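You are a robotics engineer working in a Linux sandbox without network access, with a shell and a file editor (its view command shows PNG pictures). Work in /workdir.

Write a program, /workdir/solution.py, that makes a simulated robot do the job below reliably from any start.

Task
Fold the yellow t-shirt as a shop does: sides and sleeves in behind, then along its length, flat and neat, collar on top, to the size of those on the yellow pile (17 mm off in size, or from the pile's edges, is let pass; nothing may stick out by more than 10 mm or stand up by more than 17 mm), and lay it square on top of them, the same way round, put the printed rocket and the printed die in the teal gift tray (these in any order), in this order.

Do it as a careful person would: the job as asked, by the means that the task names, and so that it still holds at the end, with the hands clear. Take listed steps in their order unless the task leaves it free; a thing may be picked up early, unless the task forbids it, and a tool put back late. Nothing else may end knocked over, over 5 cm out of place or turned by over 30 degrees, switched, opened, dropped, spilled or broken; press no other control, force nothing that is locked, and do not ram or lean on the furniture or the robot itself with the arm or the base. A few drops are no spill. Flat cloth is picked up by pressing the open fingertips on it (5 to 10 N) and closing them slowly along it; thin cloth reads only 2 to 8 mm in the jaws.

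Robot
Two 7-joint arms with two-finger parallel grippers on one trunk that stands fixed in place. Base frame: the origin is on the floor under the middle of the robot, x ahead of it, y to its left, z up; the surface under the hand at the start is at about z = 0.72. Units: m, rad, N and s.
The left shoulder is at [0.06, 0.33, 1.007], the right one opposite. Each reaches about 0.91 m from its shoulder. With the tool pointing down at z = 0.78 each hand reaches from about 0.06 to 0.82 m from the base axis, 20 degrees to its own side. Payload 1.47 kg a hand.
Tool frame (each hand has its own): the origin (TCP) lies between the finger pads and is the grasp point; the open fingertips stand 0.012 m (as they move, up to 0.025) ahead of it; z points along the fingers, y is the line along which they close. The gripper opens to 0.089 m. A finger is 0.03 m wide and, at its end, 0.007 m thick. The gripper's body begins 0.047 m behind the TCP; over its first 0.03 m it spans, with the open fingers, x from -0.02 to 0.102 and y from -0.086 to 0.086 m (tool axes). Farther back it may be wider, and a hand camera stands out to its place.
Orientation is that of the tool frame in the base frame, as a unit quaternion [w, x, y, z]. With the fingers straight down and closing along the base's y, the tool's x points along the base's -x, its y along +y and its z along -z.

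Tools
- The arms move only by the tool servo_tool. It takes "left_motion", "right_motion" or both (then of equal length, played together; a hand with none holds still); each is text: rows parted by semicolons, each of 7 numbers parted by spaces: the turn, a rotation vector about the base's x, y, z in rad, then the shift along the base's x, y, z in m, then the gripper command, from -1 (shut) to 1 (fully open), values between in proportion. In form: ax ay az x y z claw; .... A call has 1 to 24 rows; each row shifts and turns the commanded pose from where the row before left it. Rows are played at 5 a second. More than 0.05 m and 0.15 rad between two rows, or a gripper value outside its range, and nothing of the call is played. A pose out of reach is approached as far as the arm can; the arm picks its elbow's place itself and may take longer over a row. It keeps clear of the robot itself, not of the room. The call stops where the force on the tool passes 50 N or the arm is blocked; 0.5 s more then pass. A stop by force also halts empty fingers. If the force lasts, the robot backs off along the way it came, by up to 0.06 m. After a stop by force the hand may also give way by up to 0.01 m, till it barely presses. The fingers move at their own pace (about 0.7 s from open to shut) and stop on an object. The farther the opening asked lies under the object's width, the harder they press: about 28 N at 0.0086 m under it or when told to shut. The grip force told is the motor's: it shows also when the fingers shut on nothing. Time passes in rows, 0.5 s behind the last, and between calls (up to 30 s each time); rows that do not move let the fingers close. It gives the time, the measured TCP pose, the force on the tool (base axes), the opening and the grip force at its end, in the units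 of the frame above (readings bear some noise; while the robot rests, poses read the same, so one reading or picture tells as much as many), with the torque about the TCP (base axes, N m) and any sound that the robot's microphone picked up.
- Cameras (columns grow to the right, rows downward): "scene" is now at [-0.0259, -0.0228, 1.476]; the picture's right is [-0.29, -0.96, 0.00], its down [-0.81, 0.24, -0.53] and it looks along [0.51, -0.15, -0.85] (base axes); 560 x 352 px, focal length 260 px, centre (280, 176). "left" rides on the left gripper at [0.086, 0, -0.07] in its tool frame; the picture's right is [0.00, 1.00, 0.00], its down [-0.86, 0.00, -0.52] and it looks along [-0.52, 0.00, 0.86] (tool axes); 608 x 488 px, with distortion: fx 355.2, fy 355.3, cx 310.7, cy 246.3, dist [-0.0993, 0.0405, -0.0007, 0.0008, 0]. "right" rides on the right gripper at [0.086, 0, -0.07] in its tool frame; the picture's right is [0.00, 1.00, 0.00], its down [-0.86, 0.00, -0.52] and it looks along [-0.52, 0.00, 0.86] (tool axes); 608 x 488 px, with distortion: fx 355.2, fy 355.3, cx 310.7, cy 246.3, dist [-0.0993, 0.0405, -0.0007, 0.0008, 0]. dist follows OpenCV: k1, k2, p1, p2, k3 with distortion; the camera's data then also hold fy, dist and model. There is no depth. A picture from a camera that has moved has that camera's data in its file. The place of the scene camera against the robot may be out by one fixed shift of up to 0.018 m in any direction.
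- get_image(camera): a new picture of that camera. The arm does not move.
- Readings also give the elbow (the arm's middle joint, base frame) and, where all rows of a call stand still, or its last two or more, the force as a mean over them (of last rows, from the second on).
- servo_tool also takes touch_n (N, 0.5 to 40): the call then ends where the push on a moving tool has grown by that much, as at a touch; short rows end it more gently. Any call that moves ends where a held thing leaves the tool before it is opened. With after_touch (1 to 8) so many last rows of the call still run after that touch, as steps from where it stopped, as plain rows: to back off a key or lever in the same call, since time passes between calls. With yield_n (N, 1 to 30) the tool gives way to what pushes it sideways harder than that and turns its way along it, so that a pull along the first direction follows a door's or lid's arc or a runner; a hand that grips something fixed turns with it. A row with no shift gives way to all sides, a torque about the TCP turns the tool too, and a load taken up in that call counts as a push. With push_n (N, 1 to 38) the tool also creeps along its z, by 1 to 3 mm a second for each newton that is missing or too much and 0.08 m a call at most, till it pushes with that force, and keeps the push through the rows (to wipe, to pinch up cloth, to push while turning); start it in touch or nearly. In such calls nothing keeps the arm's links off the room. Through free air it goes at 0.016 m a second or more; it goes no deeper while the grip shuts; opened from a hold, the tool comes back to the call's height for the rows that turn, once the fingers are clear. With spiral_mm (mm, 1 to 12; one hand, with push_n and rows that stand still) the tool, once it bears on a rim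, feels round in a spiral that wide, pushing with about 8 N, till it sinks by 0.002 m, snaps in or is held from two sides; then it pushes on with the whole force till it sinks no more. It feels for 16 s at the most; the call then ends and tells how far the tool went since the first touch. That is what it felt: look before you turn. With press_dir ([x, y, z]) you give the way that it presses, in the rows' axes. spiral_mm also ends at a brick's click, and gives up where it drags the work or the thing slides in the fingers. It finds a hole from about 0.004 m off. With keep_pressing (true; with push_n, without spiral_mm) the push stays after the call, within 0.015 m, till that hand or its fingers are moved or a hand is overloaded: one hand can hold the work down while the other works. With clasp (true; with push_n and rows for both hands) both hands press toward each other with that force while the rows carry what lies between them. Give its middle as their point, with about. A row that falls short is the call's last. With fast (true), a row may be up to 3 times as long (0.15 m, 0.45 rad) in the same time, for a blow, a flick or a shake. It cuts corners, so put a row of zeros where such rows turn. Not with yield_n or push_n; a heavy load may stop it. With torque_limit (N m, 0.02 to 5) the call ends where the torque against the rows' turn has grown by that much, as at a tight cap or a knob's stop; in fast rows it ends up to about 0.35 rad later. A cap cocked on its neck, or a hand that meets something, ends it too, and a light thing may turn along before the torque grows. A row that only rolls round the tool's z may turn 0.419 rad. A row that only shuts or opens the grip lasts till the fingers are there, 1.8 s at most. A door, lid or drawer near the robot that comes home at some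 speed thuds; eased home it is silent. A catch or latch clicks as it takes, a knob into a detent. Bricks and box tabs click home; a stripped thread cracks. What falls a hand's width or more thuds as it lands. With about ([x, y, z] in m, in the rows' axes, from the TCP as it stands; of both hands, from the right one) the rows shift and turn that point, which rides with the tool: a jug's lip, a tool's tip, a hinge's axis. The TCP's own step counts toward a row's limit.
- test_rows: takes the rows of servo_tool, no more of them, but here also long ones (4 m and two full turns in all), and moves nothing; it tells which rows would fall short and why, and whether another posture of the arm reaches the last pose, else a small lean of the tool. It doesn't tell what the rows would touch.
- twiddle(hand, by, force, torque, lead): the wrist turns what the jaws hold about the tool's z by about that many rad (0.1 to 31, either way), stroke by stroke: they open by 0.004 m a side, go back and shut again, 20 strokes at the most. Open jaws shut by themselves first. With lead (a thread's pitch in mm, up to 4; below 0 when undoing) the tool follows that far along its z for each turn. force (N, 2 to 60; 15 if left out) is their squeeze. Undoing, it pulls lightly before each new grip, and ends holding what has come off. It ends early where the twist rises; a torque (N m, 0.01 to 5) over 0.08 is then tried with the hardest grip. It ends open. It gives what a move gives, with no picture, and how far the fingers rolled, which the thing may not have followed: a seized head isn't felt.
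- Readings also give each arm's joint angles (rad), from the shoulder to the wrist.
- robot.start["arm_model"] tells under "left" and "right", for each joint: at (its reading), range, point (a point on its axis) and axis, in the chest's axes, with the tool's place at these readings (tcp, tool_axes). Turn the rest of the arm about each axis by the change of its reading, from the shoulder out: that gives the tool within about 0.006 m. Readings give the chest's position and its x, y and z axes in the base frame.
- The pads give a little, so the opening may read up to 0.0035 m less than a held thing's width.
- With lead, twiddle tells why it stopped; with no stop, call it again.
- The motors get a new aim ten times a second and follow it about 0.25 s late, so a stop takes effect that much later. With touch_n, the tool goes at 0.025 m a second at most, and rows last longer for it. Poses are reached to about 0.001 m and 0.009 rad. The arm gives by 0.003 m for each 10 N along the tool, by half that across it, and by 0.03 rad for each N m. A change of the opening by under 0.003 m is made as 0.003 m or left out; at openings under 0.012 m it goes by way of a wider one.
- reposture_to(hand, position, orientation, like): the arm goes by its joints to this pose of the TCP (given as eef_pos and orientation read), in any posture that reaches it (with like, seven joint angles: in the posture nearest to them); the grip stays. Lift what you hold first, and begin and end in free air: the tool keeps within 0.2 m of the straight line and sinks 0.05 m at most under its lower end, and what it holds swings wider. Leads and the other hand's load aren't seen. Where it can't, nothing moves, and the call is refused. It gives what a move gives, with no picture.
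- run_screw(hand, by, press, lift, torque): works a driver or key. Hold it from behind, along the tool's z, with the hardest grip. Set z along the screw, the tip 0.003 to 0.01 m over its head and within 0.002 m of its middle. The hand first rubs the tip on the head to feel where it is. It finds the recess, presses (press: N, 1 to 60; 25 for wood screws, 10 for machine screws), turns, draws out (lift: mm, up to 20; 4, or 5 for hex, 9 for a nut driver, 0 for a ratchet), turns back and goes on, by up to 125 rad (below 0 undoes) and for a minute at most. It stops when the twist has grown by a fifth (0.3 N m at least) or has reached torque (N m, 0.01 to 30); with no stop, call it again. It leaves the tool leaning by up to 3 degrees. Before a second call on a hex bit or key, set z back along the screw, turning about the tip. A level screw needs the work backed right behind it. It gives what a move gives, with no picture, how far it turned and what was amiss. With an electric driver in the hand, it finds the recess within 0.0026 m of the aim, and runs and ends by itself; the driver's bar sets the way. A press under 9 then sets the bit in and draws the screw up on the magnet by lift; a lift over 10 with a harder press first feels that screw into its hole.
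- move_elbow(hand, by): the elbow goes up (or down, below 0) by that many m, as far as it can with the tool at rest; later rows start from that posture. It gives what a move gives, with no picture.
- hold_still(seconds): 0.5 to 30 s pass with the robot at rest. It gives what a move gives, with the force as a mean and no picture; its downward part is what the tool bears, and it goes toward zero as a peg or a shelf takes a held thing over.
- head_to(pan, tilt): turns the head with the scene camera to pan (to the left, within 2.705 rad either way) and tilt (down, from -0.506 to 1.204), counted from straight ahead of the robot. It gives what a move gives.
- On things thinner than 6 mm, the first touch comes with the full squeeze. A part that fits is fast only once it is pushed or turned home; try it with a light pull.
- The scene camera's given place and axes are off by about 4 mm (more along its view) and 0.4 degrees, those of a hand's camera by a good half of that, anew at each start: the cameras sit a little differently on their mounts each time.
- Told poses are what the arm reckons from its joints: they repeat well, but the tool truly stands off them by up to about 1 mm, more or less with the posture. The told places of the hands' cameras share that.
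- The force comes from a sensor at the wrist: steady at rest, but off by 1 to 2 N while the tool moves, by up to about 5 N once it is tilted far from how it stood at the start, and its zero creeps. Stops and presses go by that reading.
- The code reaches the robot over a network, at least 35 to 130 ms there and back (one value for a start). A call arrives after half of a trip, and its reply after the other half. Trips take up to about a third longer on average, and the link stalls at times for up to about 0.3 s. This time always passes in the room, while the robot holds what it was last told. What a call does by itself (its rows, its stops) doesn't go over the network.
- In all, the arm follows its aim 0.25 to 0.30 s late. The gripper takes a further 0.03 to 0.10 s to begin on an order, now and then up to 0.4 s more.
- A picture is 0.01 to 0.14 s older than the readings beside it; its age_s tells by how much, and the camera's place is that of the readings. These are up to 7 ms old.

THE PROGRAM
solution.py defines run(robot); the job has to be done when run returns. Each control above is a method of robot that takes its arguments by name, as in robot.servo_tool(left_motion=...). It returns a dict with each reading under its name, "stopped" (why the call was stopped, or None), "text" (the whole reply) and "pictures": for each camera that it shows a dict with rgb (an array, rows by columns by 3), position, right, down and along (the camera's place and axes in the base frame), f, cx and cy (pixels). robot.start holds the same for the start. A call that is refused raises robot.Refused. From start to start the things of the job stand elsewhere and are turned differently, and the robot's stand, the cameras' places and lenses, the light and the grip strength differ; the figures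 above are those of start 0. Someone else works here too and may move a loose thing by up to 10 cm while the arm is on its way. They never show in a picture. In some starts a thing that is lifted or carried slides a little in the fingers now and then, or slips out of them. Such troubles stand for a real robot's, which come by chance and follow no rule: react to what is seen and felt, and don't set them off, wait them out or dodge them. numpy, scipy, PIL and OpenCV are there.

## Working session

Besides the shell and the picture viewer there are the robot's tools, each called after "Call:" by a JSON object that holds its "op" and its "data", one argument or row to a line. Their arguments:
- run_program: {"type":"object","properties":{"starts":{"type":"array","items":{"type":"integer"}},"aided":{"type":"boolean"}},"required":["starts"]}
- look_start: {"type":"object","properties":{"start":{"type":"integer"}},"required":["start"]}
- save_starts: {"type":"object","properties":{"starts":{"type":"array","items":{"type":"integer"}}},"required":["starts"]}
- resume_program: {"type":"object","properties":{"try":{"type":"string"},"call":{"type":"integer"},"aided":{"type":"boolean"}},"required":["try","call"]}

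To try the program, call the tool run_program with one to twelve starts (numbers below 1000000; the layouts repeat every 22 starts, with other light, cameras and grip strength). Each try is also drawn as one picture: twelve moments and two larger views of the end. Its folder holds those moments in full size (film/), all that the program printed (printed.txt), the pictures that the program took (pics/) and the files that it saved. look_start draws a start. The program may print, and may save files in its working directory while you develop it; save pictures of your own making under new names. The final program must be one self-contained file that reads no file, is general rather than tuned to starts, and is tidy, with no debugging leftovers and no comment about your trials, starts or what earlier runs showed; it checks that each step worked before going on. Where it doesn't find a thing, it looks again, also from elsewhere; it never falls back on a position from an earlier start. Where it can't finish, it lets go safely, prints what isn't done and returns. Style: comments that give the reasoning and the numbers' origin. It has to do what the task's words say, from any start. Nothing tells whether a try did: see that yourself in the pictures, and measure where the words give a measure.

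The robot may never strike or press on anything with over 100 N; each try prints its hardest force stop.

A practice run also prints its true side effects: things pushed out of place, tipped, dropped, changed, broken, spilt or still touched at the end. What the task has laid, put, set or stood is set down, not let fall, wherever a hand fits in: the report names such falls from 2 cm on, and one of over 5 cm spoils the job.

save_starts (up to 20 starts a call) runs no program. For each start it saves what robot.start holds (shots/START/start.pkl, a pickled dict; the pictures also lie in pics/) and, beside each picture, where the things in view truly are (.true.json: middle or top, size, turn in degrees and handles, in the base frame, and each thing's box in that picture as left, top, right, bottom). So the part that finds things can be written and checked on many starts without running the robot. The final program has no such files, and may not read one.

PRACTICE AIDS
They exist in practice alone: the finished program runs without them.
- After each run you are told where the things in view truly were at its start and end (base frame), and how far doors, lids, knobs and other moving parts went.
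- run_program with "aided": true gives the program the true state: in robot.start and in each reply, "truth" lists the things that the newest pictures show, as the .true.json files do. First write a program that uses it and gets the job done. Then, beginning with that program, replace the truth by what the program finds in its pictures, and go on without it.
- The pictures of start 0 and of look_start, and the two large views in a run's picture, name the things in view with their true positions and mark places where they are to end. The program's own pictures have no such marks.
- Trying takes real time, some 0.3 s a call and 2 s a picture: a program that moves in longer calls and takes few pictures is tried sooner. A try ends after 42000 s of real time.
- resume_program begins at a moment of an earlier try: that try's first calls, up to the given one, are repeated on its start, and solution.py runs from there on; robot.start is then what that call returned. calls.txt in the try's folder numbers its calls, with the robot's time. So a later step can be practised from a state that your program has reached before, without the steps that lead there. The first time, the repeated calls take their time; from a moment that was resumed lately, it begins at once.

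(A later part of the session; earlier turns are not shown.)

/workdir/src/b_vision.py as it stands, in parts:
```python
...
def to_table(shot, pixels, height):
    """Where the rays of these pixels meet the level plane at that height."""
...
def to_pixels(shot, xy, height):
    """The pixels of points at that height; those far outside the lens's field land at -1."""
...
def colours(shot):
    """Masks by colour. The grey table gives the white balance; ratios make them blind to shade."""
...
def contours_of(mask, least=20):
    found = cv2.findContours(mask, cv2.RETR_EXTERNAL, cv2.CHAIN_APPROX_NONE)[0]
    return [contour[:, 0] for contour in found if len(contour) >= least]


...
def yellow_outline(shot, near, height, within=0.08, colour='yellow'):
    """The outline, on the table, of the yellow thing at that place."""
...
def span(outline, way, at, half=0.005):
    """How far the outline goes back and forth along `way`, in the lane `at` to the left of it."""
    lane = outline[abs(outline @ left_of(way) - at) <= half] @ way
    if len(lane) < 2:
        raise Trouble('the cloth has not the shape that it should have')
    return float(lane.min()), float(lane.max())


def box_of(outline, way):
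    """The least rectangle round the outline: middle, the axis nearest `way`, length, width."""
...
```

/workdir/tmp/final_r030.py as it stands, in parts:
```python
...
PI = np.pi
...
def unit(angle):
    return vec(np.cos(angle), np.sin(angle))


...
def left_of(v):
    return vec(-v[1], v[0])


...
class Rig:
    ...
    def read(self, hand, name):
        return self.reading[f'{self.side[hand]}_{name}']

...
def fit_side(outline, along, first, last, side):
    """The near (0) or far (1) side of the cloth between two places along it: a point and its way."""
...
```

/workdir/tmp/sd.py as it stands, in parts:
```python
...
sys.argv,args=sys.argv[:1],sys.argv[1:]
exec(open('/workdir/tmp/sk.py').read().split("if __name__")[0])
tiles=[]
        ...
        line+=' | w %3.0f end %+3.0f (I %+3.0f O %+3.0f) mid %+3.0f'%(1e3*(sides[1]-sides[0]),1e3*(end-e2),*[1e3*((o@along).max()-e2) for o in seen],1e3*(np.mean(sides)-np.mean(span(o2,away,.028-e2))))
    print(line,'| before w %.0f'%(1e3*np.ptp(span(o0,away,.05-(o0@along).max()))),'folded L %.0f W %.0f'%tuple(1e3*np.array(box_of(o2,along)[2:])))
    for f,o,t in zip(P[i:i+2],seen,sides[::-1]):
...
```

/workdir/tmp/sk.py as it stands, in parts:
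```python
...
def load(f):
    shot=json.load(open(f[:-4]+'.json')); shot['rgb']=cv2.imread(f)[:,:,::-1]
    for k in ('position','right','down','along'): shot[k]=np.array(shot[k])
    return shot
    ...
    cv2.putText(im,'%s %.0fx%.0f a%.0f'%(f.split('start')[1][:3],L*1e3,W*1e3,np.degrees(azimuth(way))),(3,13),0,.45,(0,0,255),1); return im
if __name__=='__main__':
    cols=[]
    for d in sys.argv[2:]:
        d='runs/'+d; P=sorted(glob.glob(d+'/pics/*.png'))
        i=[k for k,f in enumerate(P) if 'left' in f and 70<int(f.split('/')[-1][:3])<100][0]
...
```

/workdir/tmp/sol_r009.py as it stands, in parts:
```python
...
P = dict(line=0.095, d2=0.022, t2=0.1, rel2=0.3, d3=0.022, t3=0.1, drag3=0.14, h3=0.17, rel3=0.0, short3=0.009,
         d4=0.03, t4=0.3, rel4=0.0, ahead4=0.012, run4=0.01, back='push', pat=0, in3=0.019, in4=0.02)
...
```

View /workdir/tmp/c.png

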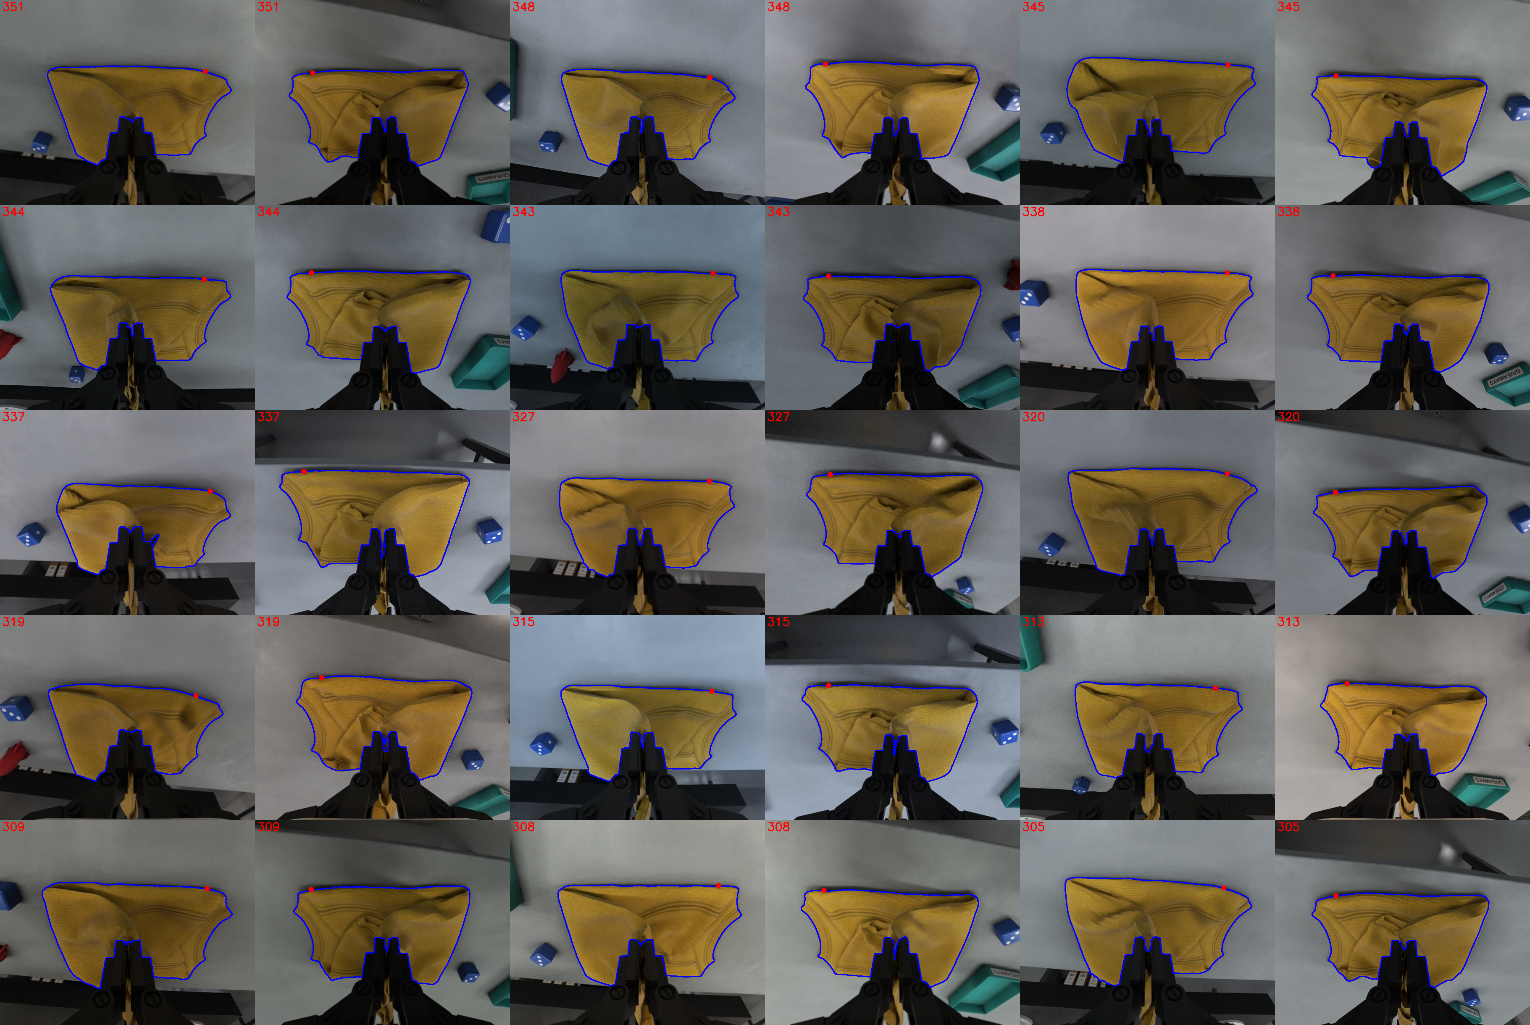

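```bash
cd /workdir; cat > tmp/sd3.py <<'E'
import sys, glob
sys.argv,args=sys.argv[:1],sys.argv[1:]
exec(open('/workdir/tmp/sk.py').read().split("if __name__")[0])
tiles=[]
def bulge(shot, corner, along,col):
    middle = corner - 0.095 * along
    try:
        outline = yellow_outline(shot, middle - 0.01 * left_of(along), 0.008,colour=col)
        point, way = fit_side(outline, along, middle @ along - 0.065, middle @ along + 0.065, 1)
    except Trouble:
        return -1
    return float(((outline[abs((outline - middle) @ along) < 0.065] - point) @ left_of(way)).max())
for d in args[1:]:
  try:
    d='runs/'+d; P=sorted(glob.glob(d+'/pics/*.png'))
    I=[k for k,f in enumerate(P) if 'left' in f and k+2<len(P) and 'right' in P[k+1] and 'left' in P[k+2] and int(f.split('/')[-1][:3])>30]
    if not I: print(d,'none',[p.split('/')[-1] for p in P if 'left' in p]); continue
    i=I[0]
    s0=load(P[i-1]); o0=yellow_outline(s0,to_table(s0,[[310,170]],0)[0],.008,.2); along=box_of(o0,unit(-PI/2))[1]; away=left_of(along)
    s2=load(P[i+3]); o2=yellow_outline(s2,to_table(s2,[[310,170]],0)[0],.009,.2); e2=(o2@along).max()
    near=along*(e2-.08)+away*np.mean(span(o2,away,.08-e2))
    line=d[-3:]
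    for col in ('yellow','sheen'):
        seen=[yellow_outline(load(f),near,.008,colour=col) for f in P[i:i+2]]
        end=max((o@along).max() for o in seen)
        sides=span(seen[1],away,.05-end)[0],span(seen[0],away,.05-end)[1]
        line+=' | w %3.0f end %+3.0f (I %+3.0f O %+3.0f) mid %+3.0f bulge %.1f'%(1e3*(sides[1]-sides[0]),1e3*(end-e2),*[1e3*((o@along).max()-e2) for o in seen],1e3*(np.mean(sides)-np.mean(span(o2,away,.08-e2))),1e3*bulge(load(P[i+2]),along*end+away*sides[1],along,col))
    print(line,'folded L %.0f W %.0f'%tuple(1e3*np.array(box_of(o2,along)[2:])))
    for f in P[i:i+3]:
        s=load(f); im=s['rgb'][:,:,::-1].copy(); o=yellow_outline(s,near,.008,colour='sheen')
        cv2.polylines(im,[to_pixels(s,o,.008).astype(np.int32)],True,(255,0,0),2)
        cv2.putText(im,d[-3:],(5,25),0,.9,(0,0,255),2); tiles.append(cv2.resize(im,None,fx=.42,fy=.42))
  except Exception as e: print(d,repr(e))
cv2.imwrite(args[0],np.vstack([np.hstack(tiles[i:i+6]) for i in range(0,min(len(tiles),30)//6*6,6)]))
E
N=""; for d in $(ls runs | grep -E "^(030|029|028)" | sort -r); do s=${d##*start}; case $((s%22)) in 2|3|4|6|9|10|16|17|20) N="$N $d";; esac; done; python3 tmp/sd3.py tmp/c.png $N
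cat > tmp/sd4.py <<'E'
import sys, glob
sys.argv,args=sys.argv[:1],sys.argv[1:]
exec(open('/workdir/tmp/sk.py').read().split("if __name__")[0])
res=[]
for d in sorted(glob.glob('runs/030_*')):
    for f in sorted(glob.glob(d+'/pics/*right.png')):
        s=load(f); m=colours(s)
        def filled(k):
            cs=[c for c in contours_of(m[k],150)]
            return cv2.fillPoly(np.zeros_like(m[k]),cs,1) if cs else np.zeros_like(m[k])
        a,b=filled('yellow'),filled('sheen')
        n,l=cv2.connectedComponents(b); keep=np.isin(l,[k for k in np.unique(l[a>0]) if k])
        extra=keep&(cv2.dilate(a,np.ones((5,5)))==0)
        res.append((extra.sum(),f,s['position'][2]-.72))
res.sort(reverse=True)
tiles=[]
for e,f,h in res[:60]: print(e,f[14:],'%.2f'%h,end=' ; ')
for e,f,h in [r for r in res if r[2]>.24][:18]:
    s=load(f); im=s['rgb'][:,:,::-1].copy()
    cv2.polylines(im,contours_of(colours(s)['sheen'],150),True,(255,0,0),1)
    cv2.polylines(im,contours_of(colours(s)['yellow'],150),True,(0,0,255),1)
    cv2.putText(im,f[14:26]+' %d'%e,(5,25),0,.9,(0,0,255),2); tiles.append(cv2.resize(im,None,fx=.5,fy=.5,interpolation=cv2.INTER_AREA))
cv2.imwrite('tmp/d.png',np.vstack([np.hstack(tiles[i:i+6]) for i in range(0,18,6)]))
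E
python3 tmp/sd4.py
```

```text
runs/030_start347 NameError("name 'fit_side' is not defined")
runs/030_start340 NameError("name 'fit_side' is not defined")
runs/030_start336 NameError("name 'fit_side' is not defined")
runs/030_start334 NameError("name 'fit_side' is not defined")
runs/030_start333 NameError("name 'fit_side' is not defined")
runs/029_start328 NameError("name 'fit_side' is not defined")
runs/029_start325 NameError("name 'fit_side' is not defined")
runs/029_start324 NameError("name 'fit_side' is not defined")
runs/029_start317 NameError("name 'fit_side' is not defined")
runs/029_start310 NameError("name 'fit_side' is not defined")
runs/028_start306 NameError("name 'fit_side' is not defined")
runs/028_start303 NameError("name 'fit_side' is not defined")
runs/028_start302 NameError("name 'fit_side' is not defined")
runs/028_start296 NameError("name 'fit_side' is not defined")
runs/028_start295 NameError("name 'fit_side' is not defined")
runs/028_start290 NameError("name 'fit_side' is not defined")
runs/028_start289 NameError("name 'fit_side' is not defined")
runs/028_start288 NameError("name 'fit_side' is not defined")
21032 345/pics/155_right.png 0.30 ; 18907 338/pics/149_right.png 0.32 ; 18664 347/pics/082_right.png 0.14 ; 17324 334/pics/080_right.png 0.13 ; 16788 336/pics/081_right.png 0.13 ; 15272 337/pics/173_right.png 0.30 ; 15023 333/pics/083_right.png 0.13 ; 13764 348/pics/153_right.png 0.30 ; 13633 344/pics/148_right.png 0.31 ; 13287 344/pics/082_right.png 0.18 ; 13256 340/pics/086_right.png 0.13 ; 13214 343/pics/145_right.png 0.32 ; 12795 348/pics/080_right.png 0.19 ; 12660 345/pics/080_right.png 0.18 ; 12318 338/pics/146_right.png 0.16 ; 12229 343/pics/142_right.png 0.16 ; 11981 351/pics/148_right.png 0.16 ; 11975 337/pics/083_right.png 0.18 ; 11767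 351/pics/083_right.png 0.18 ; 11477 351/pics/150_right.png 0.31 ; 11249 338/pics/082_right.png 0.18 ; 11236 348/pics/151_right.png 0.16 ; 10880 337/pics/170_right.png 0.16 ; 10873 343/pics/078_right.png 0.18 ; 9739 336/pics/077_right.png 0.18 ; 9091 333/pics/080_right.png 0.18 ; 9060 344/pics/146_right.png 0.16 ; 9001 347/pics/079_right.png 0.18 ; 8364 334/pics/077_right.png 0.18 ; 8108 340/pics/000_right.png 0.34 ; 6750 345/pics/153_right.png 0.16 ; 6728 334/pics/000_right.png 0.33 ; 5933 340/pics/083_right.png 0.18 ; 4647 336/pics/000_right.png 0.42 ; 4528 347/pics/013_right.png 0.15 ; 4309 337/pics/000_right.png 0.34 ; 3832 340/pics/019_right.png 0.15 ; 3792 333/pics/014_right.png 0.15 ; 3696 338/pics/026_right.png 0.34 ; 3004 344/pics/000_right.png 0.42 ; 2664 348/pics/182_right.png 0.38 ; 2411 336/pics/013_right.png 0.15 ; 2400 334/pics/014_right.png 0.15 ; 2047 345/pics/000_right.png 0.35 ; 1751 351/pics/044_right.png 0.50 ; 1701 348/pics/008_right.png 0.52 ; 1665 348/pics/160_right.png 0.38 ; 1614 348/pics/000_right.png 0.35 ; 1190 337/pics/118_right.png 0.38 ; 845 345/pics/184_right.png 0.38 ; 737 345/pics/207_right.png 0.38 ; 688 345/pics/162_right.png 0.38 ; 635 345/pics/215_right.png 0.38 ; 632 348/pics/103_right.png 0.36 ; 600 343/pics/000_right.png 0.36 ; 592 348/pics/054_right.png 0.42 ; 570 337/pics/180_right.png 0.38 ; 529 345/pics/224_right.png 0.38 ; 528 345/pics/247_right.png 0.38 ; 523 345/pics/239_right.png 0.38 ; Traceback (most recent call last):
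  File "/workdir/tmp/sd3.py", line 34, in <module>
    cv2.imwrite(args[0],np.vstack([np.hstack(tiles[i:i+6]) for i in range(0,min(len(tiles),30)//6*6,6)]))
                        ~~~~~~~~~^^^^^^^^^^^^^^^^^^^^^^^^^^^^^^^^^^^^^^^^^^^^^^^^^^^^^^^^^^^^^^^^^^^^^^^
    return _nx.concatenate(arrs, 0, dtype=dtype, casting=casting)
           ~~~~~~~~~~~~~~~^^^^^^^^^^^^^^^^^^^^^^^^^^^^^^^^^^^^^^^
ValueError: need at least one array to concatenate
```

View /workdir/tmp/c.png

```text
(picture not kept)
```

View /workdir/tmp/d.png

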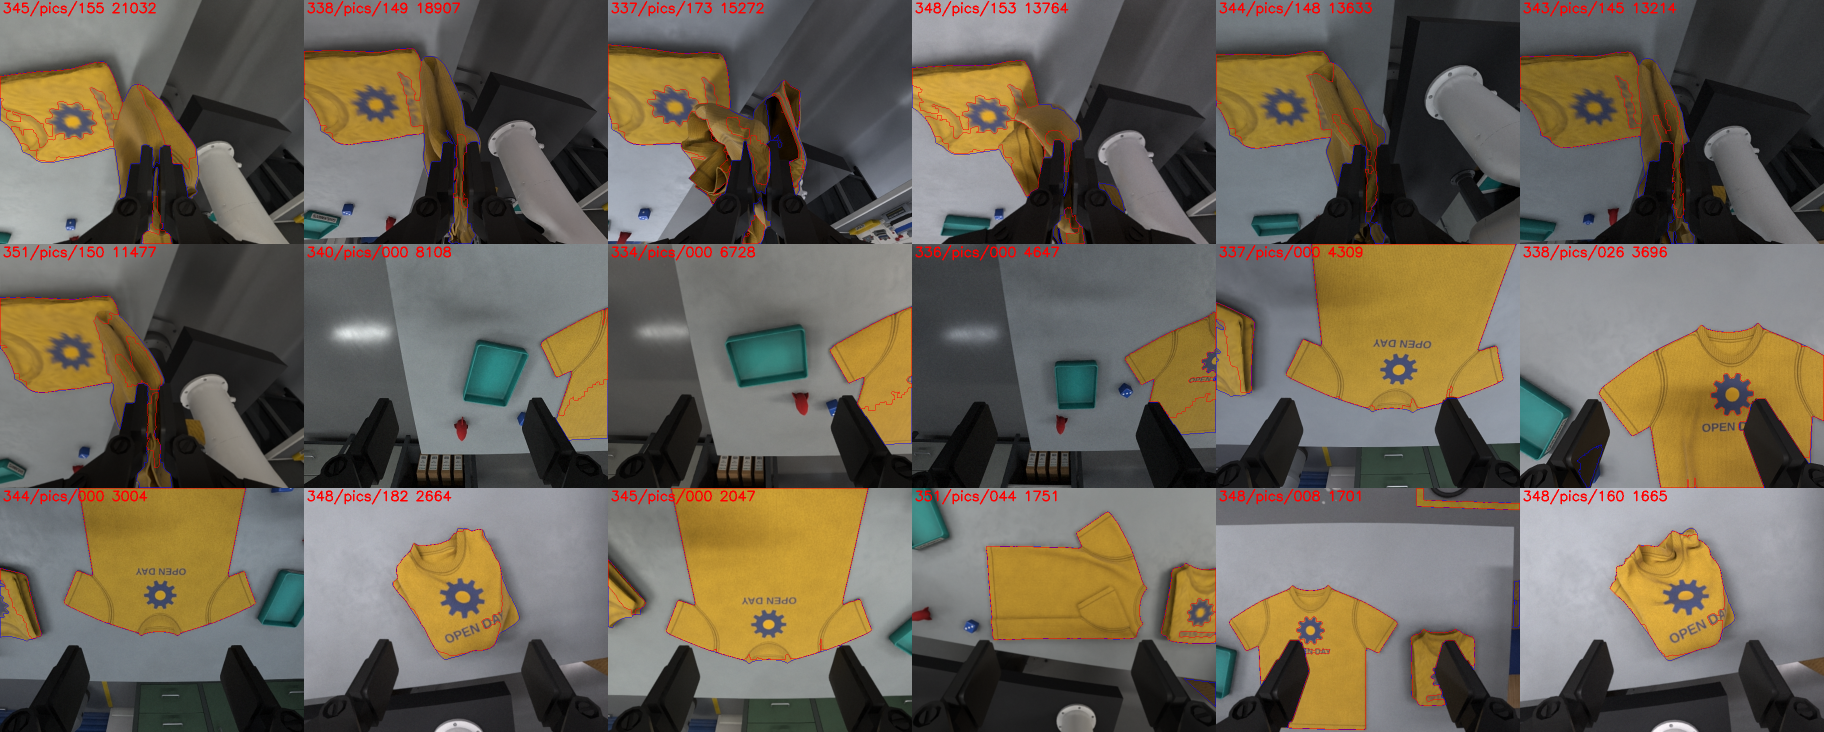

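```bash
cd /workdir; sed -i "s|^tiles=\[\]|exec(open('/workdir/src/c_steps.py').read())\ntiles=[]|" tmp/sd3.py; N=""; for d in $(ls runs | grep -E "^(030|029|028)" | sort -r); do s=${d##*start}; case $((s%22)) in 2|3|4|6|9|10|16|17|20) N="$N $d";; esac; done; python3 tmp/sd3.py tmp/c.png $N; grep -n "rig.picture\|yellow_area\|'yellow'" src/b_vision.py src/c_steps.py; sed -n 660,800p src/c_steps.py
```

```text
347 | w  53 end +17 (I +12 O +17) mid  -1 bulge -1000.0 | w 245 end +21 (I +12 O +21) mid -97 bulge -1000.0 folded L 189 W 94
340 | w 102 end  +5 (I  -4 O  +5) mid -19 bulge -1000.0 | w 264 end  +6 (I  -4 O  +6) mid -100 bulge 24.6 folded L 195 W 98
336 | w 249 end  -1 (I  -6 O  -1) mid -96 bulge -1000.0 | w 256 end  +2 (I  -6 O  +2) mid -98 bulge 28.4 folded L 224 W 94
334 | w  58 end  +2 (I  -2 O  +2) mid  +3 bulge -1000.0 | w 251 end  +5 (I  -2 O  +5) mid -93 bulge -1000.0 folded L 197 W 103
333 | w  76 end +13 (I  -1 O +13) mid +16 bulge -1000.0 | w 254 end +16 (I  -1 O +16) mid -73 bulge 25.7 folded L 197 W 101
328 | w  54 end  +2 (I -14 O  +2) mid +14 bulge 17.8 | w 225 end  +3 (I -14 O  +3) mid -72 bulge 15.7 folded L 205 W 67
325 | w 243 end +14 (I +14 O +14) mid -90 bulge -1000.0 | w 251 end +16 (I +15 O +16) mid -93 bulge -1000.0 folded L 186 W 95
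324 | w  72 end  +4 (I -14 O  +4) mid +19 bulge -1000.0 | w 239 end  +6 (I -13 O  +6) mid -63 bulge -1000.0 folded L 213 W 112
317 | w 100 end +18 (I +10 O +18) mid -14 bulge 48.5 | w 236 end +21 (I +11 O +21) mid -82 bulge -1000.0 folded L 196 W 114
310 | w  48 end  +2 (I  -3 O  +2) mid +10 bulge -1000.0 | w 223 end  +5 (I  -2 O  +5) mid -78 bulge -1000.0 folded L 198 W 123
306 | w 179 end  -1 (I -12 O  -1) mid -36 bulge -1000.0 | w 212 end  +1 (I -12 O  +1) mid -52 bulge 26.3 folded L 206 W 113
303 | w 227 end +18 (I +18 O +16) mid -71 bulge -1000.0 | w 237 end +19 (I +18 O +19) mid -75 bulge -1000.0 folded L 190 W 130
302 | w  74 end  -6 (I -10 O  -6) mid  +1 bulge -1000.0 | w 251 end  -2 (I  -9 O  -2) mid -85 bulge 27.4 folded L 217 W 127
296 | w 222 end  +3 (I  +1 O  +3) mid -87 bulge -1000.0 | w 222 end  +4 (I  +2 O  +4) mid -87 bulge -1000.0 folded L 195 W 75
295 | w  80 end  +0 (I -13 O  +0) mid  -7 bulge -1000.0 | w 264 end  +3 (I -13 O  +3) mid -98 bulge -1000.0 folded L 209 W 97
290 | w  57 end  +6 (I  +2 O  +6) mid  +4 bulge 28.5 | w 237 end  +8 (I  +2 O  +8) mid -87 bulge -1000.0 folded L 221 W 107
289 | w  95 end  -3 (I  -9 O  -3) mid -23 bulge -1000.0 | w 221 end  +1 (I  -9 O  +1) mid -85 bulge 23.2 folded L 210 W 107
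288 | w 100 end +16 (I +16 O +15) mid -16 bulge -1000.0 | w 242 end +20 (I +16 O +20) mid -87 bulge 24.0 folded L 202 W 111
src/b_vision.py:45:        masks = {'yellow': warm & (b < 0.6 * g) & (cv2.dilate(sure, np.ones((7, 7))) > 0),
src/b_vision.py:78:def yellow_outline(shot, near, height, within=0.08, colour='yellow'):
src/b_vision.py:87:def yellow_area(shot, middle, way, length, width):
src/b_vision.py:91:    yellow = colours(shot)['yellow'].astype(np.float32)
src/b_vision.py:117:        yellow = cv2.remap(colours(shot)['yellow'].astype(np.float32), pixels, None, cv2.INTER_LINEAR)
src/c_steps.py:22:                shots += [rig.picture(hand) for hand in HANDS]
src/c_steps.py:291:    if not lies_there(rig.picture(INNER), 'yellow', shirt.outline, 0.004, points[INNER]):
src/c_steps.py:304:    outline = yellow_outline(rig.picture(OUTER), shirt.centre + draw, 0.004)
src/c_steps.py:458:    seen = {hand: yellow_outline(rig.picture(hand), goal - along * 0.04, 0.008) for hand in HANDS}
src/c_steps.py:469:        if bulge(rig.picture(INNER), along * end + away * sides[1], along) > 0.004:
src/c_steps.py:751:    if yellow_area(rig.picture(OUTER), under, ahead, 0.045, PILE_WIDTH) > allowed:
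src/c_steps.py:766:    mark = print_of(rig.picture(OUTER), rectangle(pile.middle, pile.collar, PILE_LENGTH, PILE_WIDTH), PILE_TOP - 0.008)
src/c_steps.py:928:    if not any(norm(seen.mean(0) - outline.mean(0)) < 0.015 for seen in sightings(rig.picture(INNER), name)):
src/c_steps.py:951:    if not lies_there(rig.picture(INNER), 'tray', tray, TRAY_RIM / 2, spot):
        return total + 20 * max(0.0, 0.02 - gap)


def next_push(pile, goal, obstacles, bounds, tolerance):
    """The first of up to three pushes, sideways, lengthwise and on sideways, that take the pile to the
    goal, or None. An error of `tolerance` weighs as much as one easy push; a hard one has to mend more."""
    turn = wrap(azimuth(goal.collar) - azimuth(pile.collar))
    plans = []
    for early in np.linspace(0, 1, 11):     # the part of the sideways way that is gone first
        lengths = vec(1, 1, 1)
        for _ in range(6):                  # each push takes the share of the turn that its length is of the whole
            shares = (abs(lengths) + 1e-6) / (abs(lengths) + 1e-6).sum()
            angles = azimuth(pile.collar) + turn * (np.cumsum(shares) - shares / 2) + (PI / 2, 0, PI / 2)
            lengths = np.linalg.solve([np.cos(angles), np.sin(angles), (1 - early, 0, -early)],
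                                      [*(goal.middle - pile.middle), 0])
        legs = [(side + 2 * (length < 0), abs(length), turn * share)
                for side, length, share in zip((1, 0, 1), lengths, shares)]
        costs, at = [], pile
        for leg in legs:
            push = Push(at, *leg)
            at = push.pile_at(1)
            costs.append(push.cost(obstacles) + 20 * np.maximum(bounds - at.middle, 0).sum())
        for made in itertools.product((False, True), repeat=3):
            left = np.where(made, 0, lengths)
            error = np.hypot(left[0] + left[2], left[1])
            plans.append((np.dot(made, costs) + EASY_PUSH * (error / tolerance) ** 2,
                          next(itertools.compress(legs, made), None)))
    leg = min(plans, key=lambda plan: plan[0])[1]
    return leg and Push(pile, *leg)


def make_push(rig, push, slack):
    """Comes down behind the pile, farther back if the fingers land on it, and pushes."""
    for back in (CLEAR, 2 * CLEAR, 3 * CLEAR):
        start = push.pose(0, back)
        rig.travel({OUTER: start})
        rig.move({OUTER: shifted(start, up=0.06)})
        if not rig.move({OUTER: start}, step=0.03, touch_n=6):
            break
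    else:
        raise Trouble('the hand finds no room behind the pile')
    rig.move({OUTER: [push.pose(0, 0.006)] + [push.pose(i / 4, -slack) for i in range(5)] + [push.pose(1, 0.015)]},
             step=0.02)


def slide_pile(rig, pile, goal, obstacles, bounds, tolerance, height=PILE_TOP - 0.008):
    """Pushes the pile to the goal, looking after each push; gives where it then stands."""
    slack = np.zeros(4)     # for each side, by how much the last push there fell short
    for _ in range(9):
        push = next_push(pile, goal, obstacles, bounds, tolerance)
        if push is None:
            break
        way = unit(push.heading + push.turn)
        try:
            make_push(rig, push, slack[push.side])
            expected = push.pile_at(1)
        except OutOfReach:      # the look that follows puts the arm in a better posture
            expected = push.pile_at(np.clip((rig.aim[OUTER] - push.pose(0))[:2] @ way / push.distance, 0, 1))
        rig.rise(OUTER, to=0.15)
        pile = see_pile(rig, expected.middle, expected.collar, height)
        slack[push.side] += np.clip((expected.middle - pile.middle) @ way, -0.012, 0.012)
    return pile


def lay_on_pile(rig, box, pile):
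    """Lays the folded shirt on the pile, fold first. Going toward the pile's collar brings its collar on top."""
    outline, (middle, ahead, length, _) = see_folded(rig, *box[:2])
    left, tip = left_of(ahead), (outline @ ahead).min()
    # Pinches on the open end lock every layer if they go well past the hem: it may lie 20 mm farther in
    # than it was laid. Jaws that are over 0.06 wide also keep the tilted hand's lower finger on the table.
    depth = COLLAR_PAST_HEM['hem on top'] + 0.046 if pile.collar[0] > 0 else COLLAR_PAST_HEM['collar on top'] + 0.032
    if pile.collar[0] < 0:
        # The hands will come close to the outer shoulder. Wound this way, its elbow gives way outward.
        rig.untwist(OUTER, 0.2, to=0.7)
    # Both cameras face outward: facing inward, the inner one would end under its forearm.
    cameras = dict.fromkeys(HANDS, azimuth(-left))
    pair = take_corners(rig, outline, ahead, depth, cameras, 7, 0.38, drawn=0.003, wanted=5.7, fewest=3.5)
    pair.half += 0.002
    back = [(pair.middle + ahead * 0.025, 0.08, pair.angle, ahead * 0.2, SPLAY),
            (pair.middle - ahead * 0.012, 0.02, pair.angle, -ahead * 0.3, SPLAY)]

    def give_back(why):
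        carry(rig, pair.paths(*back), step=0.025)
        let_go(rig, {hand: -ahead for hand in HANDS}, 0.06, 0.01, WIDE)
        raise Missed(why)

    carry(rig, pair.paths(back[0]), step=0.03)
    # The outer camera sees in under the lifted end. A missed shoulder shows there as 3 square cm or more.
    # A collar's tip that droops from the inner hand can show as 5, but that hand then has all eight layers.
    under = ahead * (tip + 0.0225) + left * (middle @ left)
    allowed = 8e-4 if rig.holds(INNER, 7.5 * LAYER) else 1.2e-4
    if yellow_area(rig.picture(OUTER), under, ahead, 0.045, PILE_WIDTH) > allowed:
        give_back('a layer of the folded shirt stayed on the table')

    # The hands get the same place on the pile as they have on the shirt. It comes to lie turned about its
    # fold by a degree toward the inner hand, so they aim as far the other way.
    inward = left_of(pile.collar) * np.sign(pile.collar[0])
    aim = Pile(pile.middle + inward * ((pair.middle - middle) @ left - 0.004),
               unit(azimuth(pile.collar - 0.02 * inward)))
    way = laying(aim, length, pair.middle @ ahead - tip, wrap(pair.angle - azimuth(-left)))
    over, clear = way[0][:2]
    lifted = pair.middle + ahead * 0.11
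    rising = [(lifted, clear - 0.04, pair.angle, NO_LEAN, SPLAY),
              (lifted + 0.2 * (over - lifted), clear, pair.angle, NO_LEAN, SPLAY)]
    carry(rig, pair.paths(*rising, way[0]), step=0.03, aside=inward)
    # Seen slantwise from here, the print of a pile that nobody has moved is within 8 mm of its place.
    mark = print_of(rig.picture(OUTER), rectangle(pile.middle, pile.collar, PILE_LENGTH, PILE_WIDTH), PILE_TOP - 0.008)
    if mark is None or norm(mark - pile.mark) > 0.02:
        carry(rig, pair.paths(*rising[::-1]), step=0.03, aside=inward)
        give_back('the pile does not stand where it was seen')
    carry(rig, pair.paths(*way[1:3]), step=0.025, aside=inward)
    with suppress(OutOfReach):      # a shirt that is laid a little short is drawn into place afterwards
        carry(rig, pair.paths(*way[3:]), step=0.025, aside=inward)
    let_go(rig, {hand: pile.collar for hand in HANDS}, 0.06, 0.01, WIDE)    # deep pinches take a long, low stroke


def fingers_at(xy, way, gap, tilt=0.0):
    """The outer hand's pose with its jaws along `way` and its lower fingertip at height 0."""
    camera = azimuth(left_of(way) * np.copysign(1, left_of(way) @ (1, -1)))     # not toward the shoulder
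    height = (gap / 2 + FINGER_END) * np.sin(tilt) - drawn_back(gap)
    return pose(xy, height, yaw_for(OUTER, xy, camera), way * tilt, gap)


def press_along(rig, path, force):
    """Sets the outer hand on top of the pile in the first of these poses, and presses on through the others."""
    # Leaning along the fingertips' edge keeps both of them on the cloth.
    leaning = within_reach(OUTER, shifted(path[-1], up=PILE_TOP), unit(path[-1][3])) - shifted(path[-1], up=PILE_TOP)
    over = shifted(path[0] + leaning, up=PILE_TOP + 0.05)
    if rig.aim[OUTER][2] > over[2] + 0.03:
        rig.travel({OUTER: over, INNER: rig.parked(INNER)})
    rig.move({OUTER: over})
    rig.move({OUTER: shifted(over, up=-0.05)}, step=0.01, touch_n=force)
    if path[1:]:
        rig.move({OUTER: shifted(rig.aim[OUTER], up=-0.0005)}, rows=3, push_n=force)
        rig.move({OUTER: [rig.aim[OUTER] + q - path[0] for q in path[1:]]}, step=0.006, push_n=force)
    rig.move({OUTER: shifted(rig.aim[OUTER], height=path[-1][2] + PILE_TOP + 0.05)})


def centre_on_pile(rig, pile):
    """Where the shirt's print isn't over that of the shirt below, draws it there with both fingertips."""
    mark = see_pile(rig, pile.middle, pile.collar, LAID_TOP).mark
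```

View /workdir/tmp/c.png

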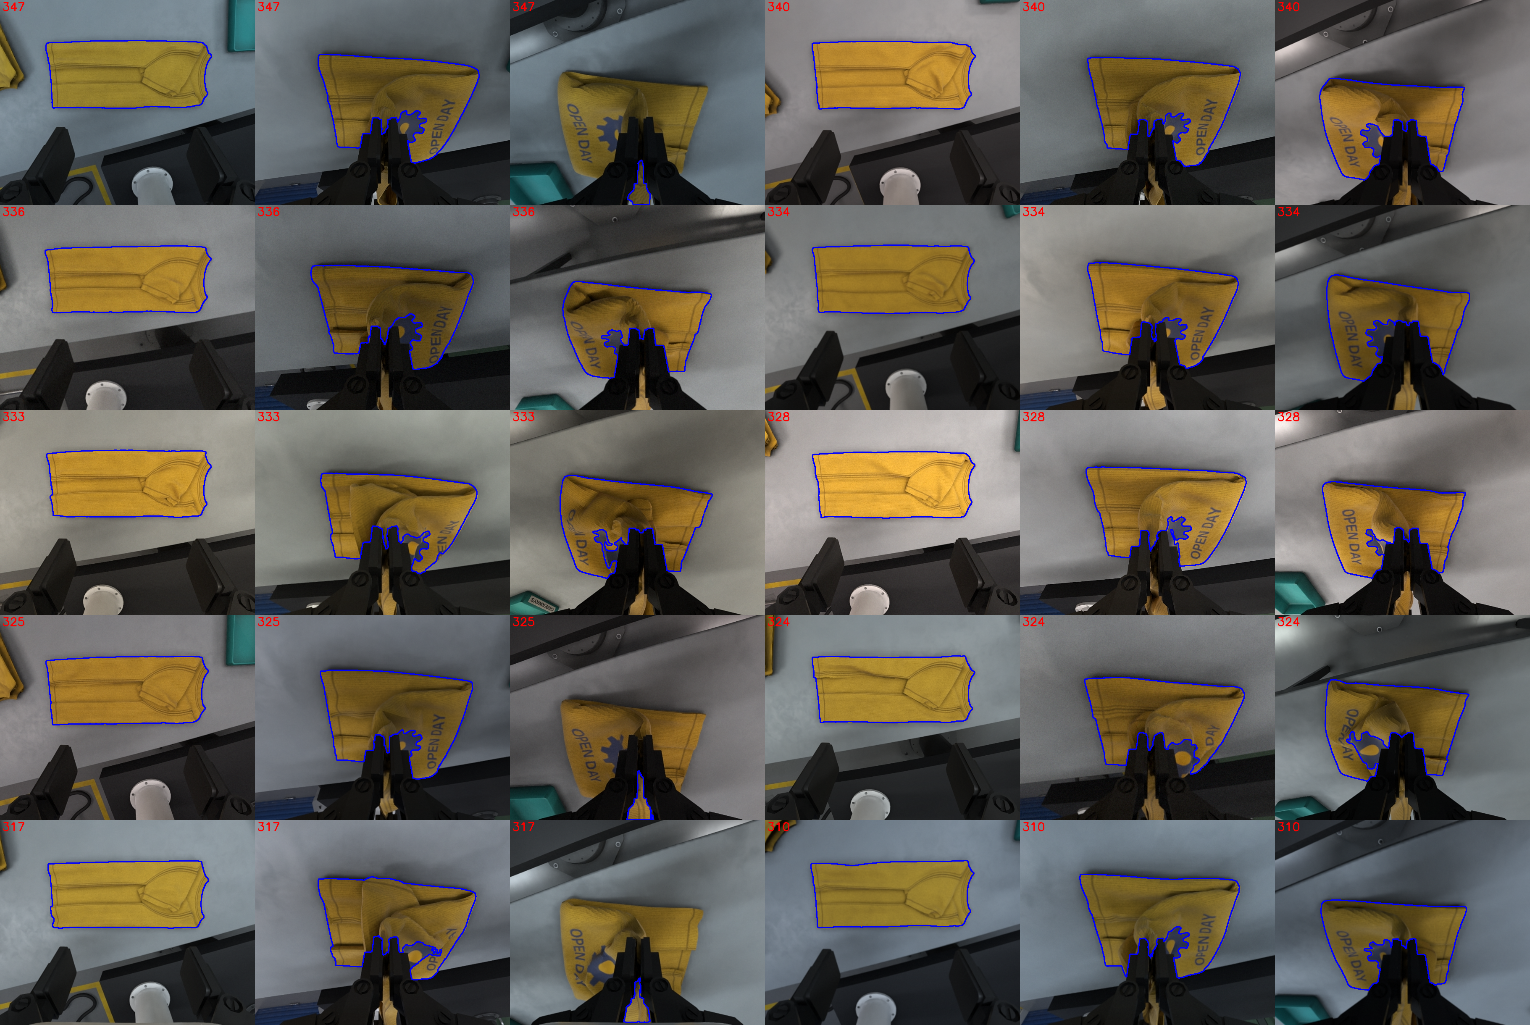

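```bash
cd /workdir; grep -n -i "mirror" src/a_rig.py | head -20; grep -n "def picture" -A22 src/a_rig.py; grep -n "def shot_of\|def as_shot\|def _shot" -A20 src/a_rig.py; ls runs/030_start347/pics | tr '\n' ' '
```

```text
13:All places are given as if the pile stood on the robot's right; Rig mirrors them when it doesn't.
143:    """The robot, seen in the mirrored frame and moved by poses."""
148:        self.set_mirror(1)
150:    def set_mirror(self, mirror):
151:        self.mirror = vec(1, mirror, 1)
152:        self.side = dict(zip(HANDS, ('left', 'right')[::mirror]))
161:        rotation = Rotation.from_quat([*(vec(*axis) * self.mirror * self.mirror[1]), w])
163:        tips = vec(*self.read(hand, 'eef_pos')) * self.mirror + TIP_NARROW * tool
186:                turn = (rotation_of(b) * rotation_of(a).inv()).as_rotvec() * self.mirror * self.mirror[1]
187:                shift = (tcp_of(b) - tcp_of(a)) * self.mirror
243:            shot[name] = vec(*shot[name]) * self.mirror
240:    def picture(self, hand):
241-        shot = dict(self.robot.get_image(camera=self.side[hand])['pictures'][self.side[hand]])
242-        for name in ('position', 'right', 'down', 'along'):
243-            shot[name] = vec(*shot[name]) * self.mirror
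244-        return shot
245-
246-    def rise(self, *hands, to=0.13):
247-        low = {hand: within_reach(hand, shifted(self.aim[hand], height=to))
248-               for hand in hands if self.aim[hand][2] < to - 0.01}
249-        if low:
250-            self.move(low)
251-
252-    def untwist(self, hand, limit=1.0, to=0.0):
253-        """Left to itself, the shoulder winds its first and third joints against each other till one
254-        is at its stop, or swings the elbow far out. Where it is wound by more than the limit, the
255-        elbow is put back in line with the hand, or wound `to` that angle."""
256-        joints, q = vec(*self.read(hand, 'joint angles')), self.measured(hand)
257-        sign = -1 if hand == INNER else 1
258-        ahead = azimuth(q[:2] - SHOULDER[hand])
259-        twist = joints[0] - sign * ahead
260-        if abs(twist - to) > limit or abs(np.sin(twist) * joints[1]) > 0.7:
261-            like = [sign * ahead + to, joints[1] * np.cos(twist), -to, joints[3], 0, joints[5],
262-                    sign * (ahead - q[3]) - PI]
000_left.json 000_left.png 000_right.json 000_right.png 000_scene.json 000_scene.png 004_left.json 004_left.png 005_right.json 005_right.png 007_left.json 007_left.png 008_right.json 008_right.png 013_right.json 013_right.png 022_left.json 022_left.png 038_left.json 038_left.png 054_left.json 054_left.png 079_right.json 079_right.png 080_left.json 080_left.png 082_right.json 082_right.png 089_left.json 089_left.png 091_left.json 091_left.png 105_left.json 105_left.png 107_left.json 107_left.png 116_left.json 116_left.png 125_left.json 125_left.png 127_left.json 127_left.png 146_left.json 146_left.png 148_left.json 148_left.png 155_left.json 155_left.png 171_left.json 171_left.png 194_left.json 194_left.png 202_left.json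 202_left.png 210_left.json 210_left.png 214_right.json 214_right.png 216_right.json 216_right.png 218_right.json 218_right.png 221_right.json 221_right.png 228_right.json 228_right.png 235_right.json 235_right.png 237_right.json 237_right.png 239_right.json 239_right.png 242_right.json 242_right.png 249_right.json 249_right.png 256_right.json 256_right.png 258_right.json 258_right.png 260_right.json 260_right.png 
```

```bash
cd /workdir; python3 - <<'E'
s=open('tmp/sd3.py').read()
s=s.replace("if 'left' in f and k+2<len(P) and 'right' in P[k+1] and 'left' in P[k+2] and","if 'right' in f and k+2<len(P) and 'left' in P[k+1] and")
s=s.replace("tiles=[]","""tiles=[]
load0=load
def load(f):
    s=load0(f)
    for k in ('position','right','down','along'): s[k]=s[k]*(1,-1,1)
    return s
""",1)
s=s.replace("s2=load(P[i+3])","j=next(k for k in range(i+2,i+5) if 'left' in P[k]); s2=load(P[j])")
s=s.replace("near=along*(e2-.08)+away*np.mean(span(o2,away,.08-e2))","near=along*(e2-.085)+away*np.mean(span(o2,away,.08-e2))")
open('tmp/sd3.py','w').write(s)
E
N=""; for d in $(ls runs | grep -E "^(030|029|028)" | sort -r); do s=${d##*start}; case $((s%22)) in 2|3|4|6|9|10|16|17|20) N="$N $d";; esac; done; python3 tmp/sd3.py tmp/c.png $N
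```

```text
347 | w 186 end -41 (I -42 O -41) mid  -0 bulge 0.1 | w 188 end -41 (I -41 O -41) mid  -0 bulge 0.2 folded L 234 W 191
340 | w 183 end -39 (I -43 O -39) mid  -1 bulge 0.3 | w 184 end -39 (I -42 O -39) mid  -1 bulge 0.3 folded L 238 W 196
336 | w 172 end -38 (I -39 O -38) mid  +2 bulge 1.3 | w 173 end -37 (I -38 O -37) mid  +2 bulge 1.1 folded L 232 W 186
334 | w 189 end -35 (I -37 O -35) mid  +1 bulge -0.1 | w 190 end -34 (I -36 O -34) mid  +0 bulge 0.2 folded L 231 W 193
333 | w 179 end -38 (I -39 O -38) mid  -1 bulge 6.9 | w 180 end -37 (I -39 O -37) mid  -0 bulge 6.7 folded L 241 W 186
328 | w 179 end -39 (I -43 O -39) mid  -0 bulge 0.9 | w 180 end -38 (I -42 O -38) mid  +0 bulge 0.1 folded L 227 W 188
325 | w 179 end -36 (I -43 O -36) mid  +3 bulge 0.6 | w 179 end -36 (I -38 O -36) mid  +3 bulge 0.6 folded L 230 W 192
324 | w 190 end -42 (I -42 O -46) mid  -0 bulge 1.1 | w 190 end -41 (I -41 O -45) mid  -0 bulge 0.9 folded L 232 W 192
317 | w 191 end -39 (I -39 O -41) mid  -3 bulge 11.7 | w 192 end -37 (I -37 O -41) mid  -3 bulge 12.7 folded L 235 W 191
310 | w 180 end -33 (I -34 O -33) mid  -1 bulge 0.7 | w 180 end -33 (I -33 O -33) mid  -1 bulge 1.2 folded L 224 W 187
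306 | w 181 end -39 (I -44 O -39) mid  +1 bulge 0.6 | w 182 end -39 (I -43 O -39) mid  +1 bulge 0.2 folded L 229 W 186
303 | w 166 end -61 (I -61 O -66) mid  +1 bulge 0.3 | w 166 end -61 (I -61 O -66) mid  +1 bulge 0.3 folded L 226 W 184
302 | w 182 end -31 (I -32 O -31) mid  +3 bulge 0.8 | w 182 end -31 (I -32 O -31) mid  +3 bulge 0.5 folded L 231 W 198
296 | w 176 end -41 (I -41 O -42) mid  -2 bulge 0.9 | w 176 end -41 (I -41 O -42) mid  -2 bulge 0.8 folded L 234 W 184
295 | w 183 end -41 (I -42 O -41) mid  -3 bulge 0.8 | w 184 end -41 (I -41 O -41) mid  -3 bulge 0.8 folded L 232 W 188
290 | w 171 end -40 (I -44 O -40) mid  +3 bulge 1.3 | w 172 end -39 (I -43 O -39) mid  +3 bulge 1.1 folded L 226 W 187
289 | w 183 end -37 (I -37 O -38) mid  +0 bulge 0.5 | w 183 end -37 (I -37 O -38) mid  -0 bulge 0.2 folded L 234 W 193
288 | w 185 end -38 (I -48 O -38) mid  +2 bulge 1.2 | w 186 end -37 (I -40 O -37) mid  +1 bulge 1.0 folded L 232 W 186
```

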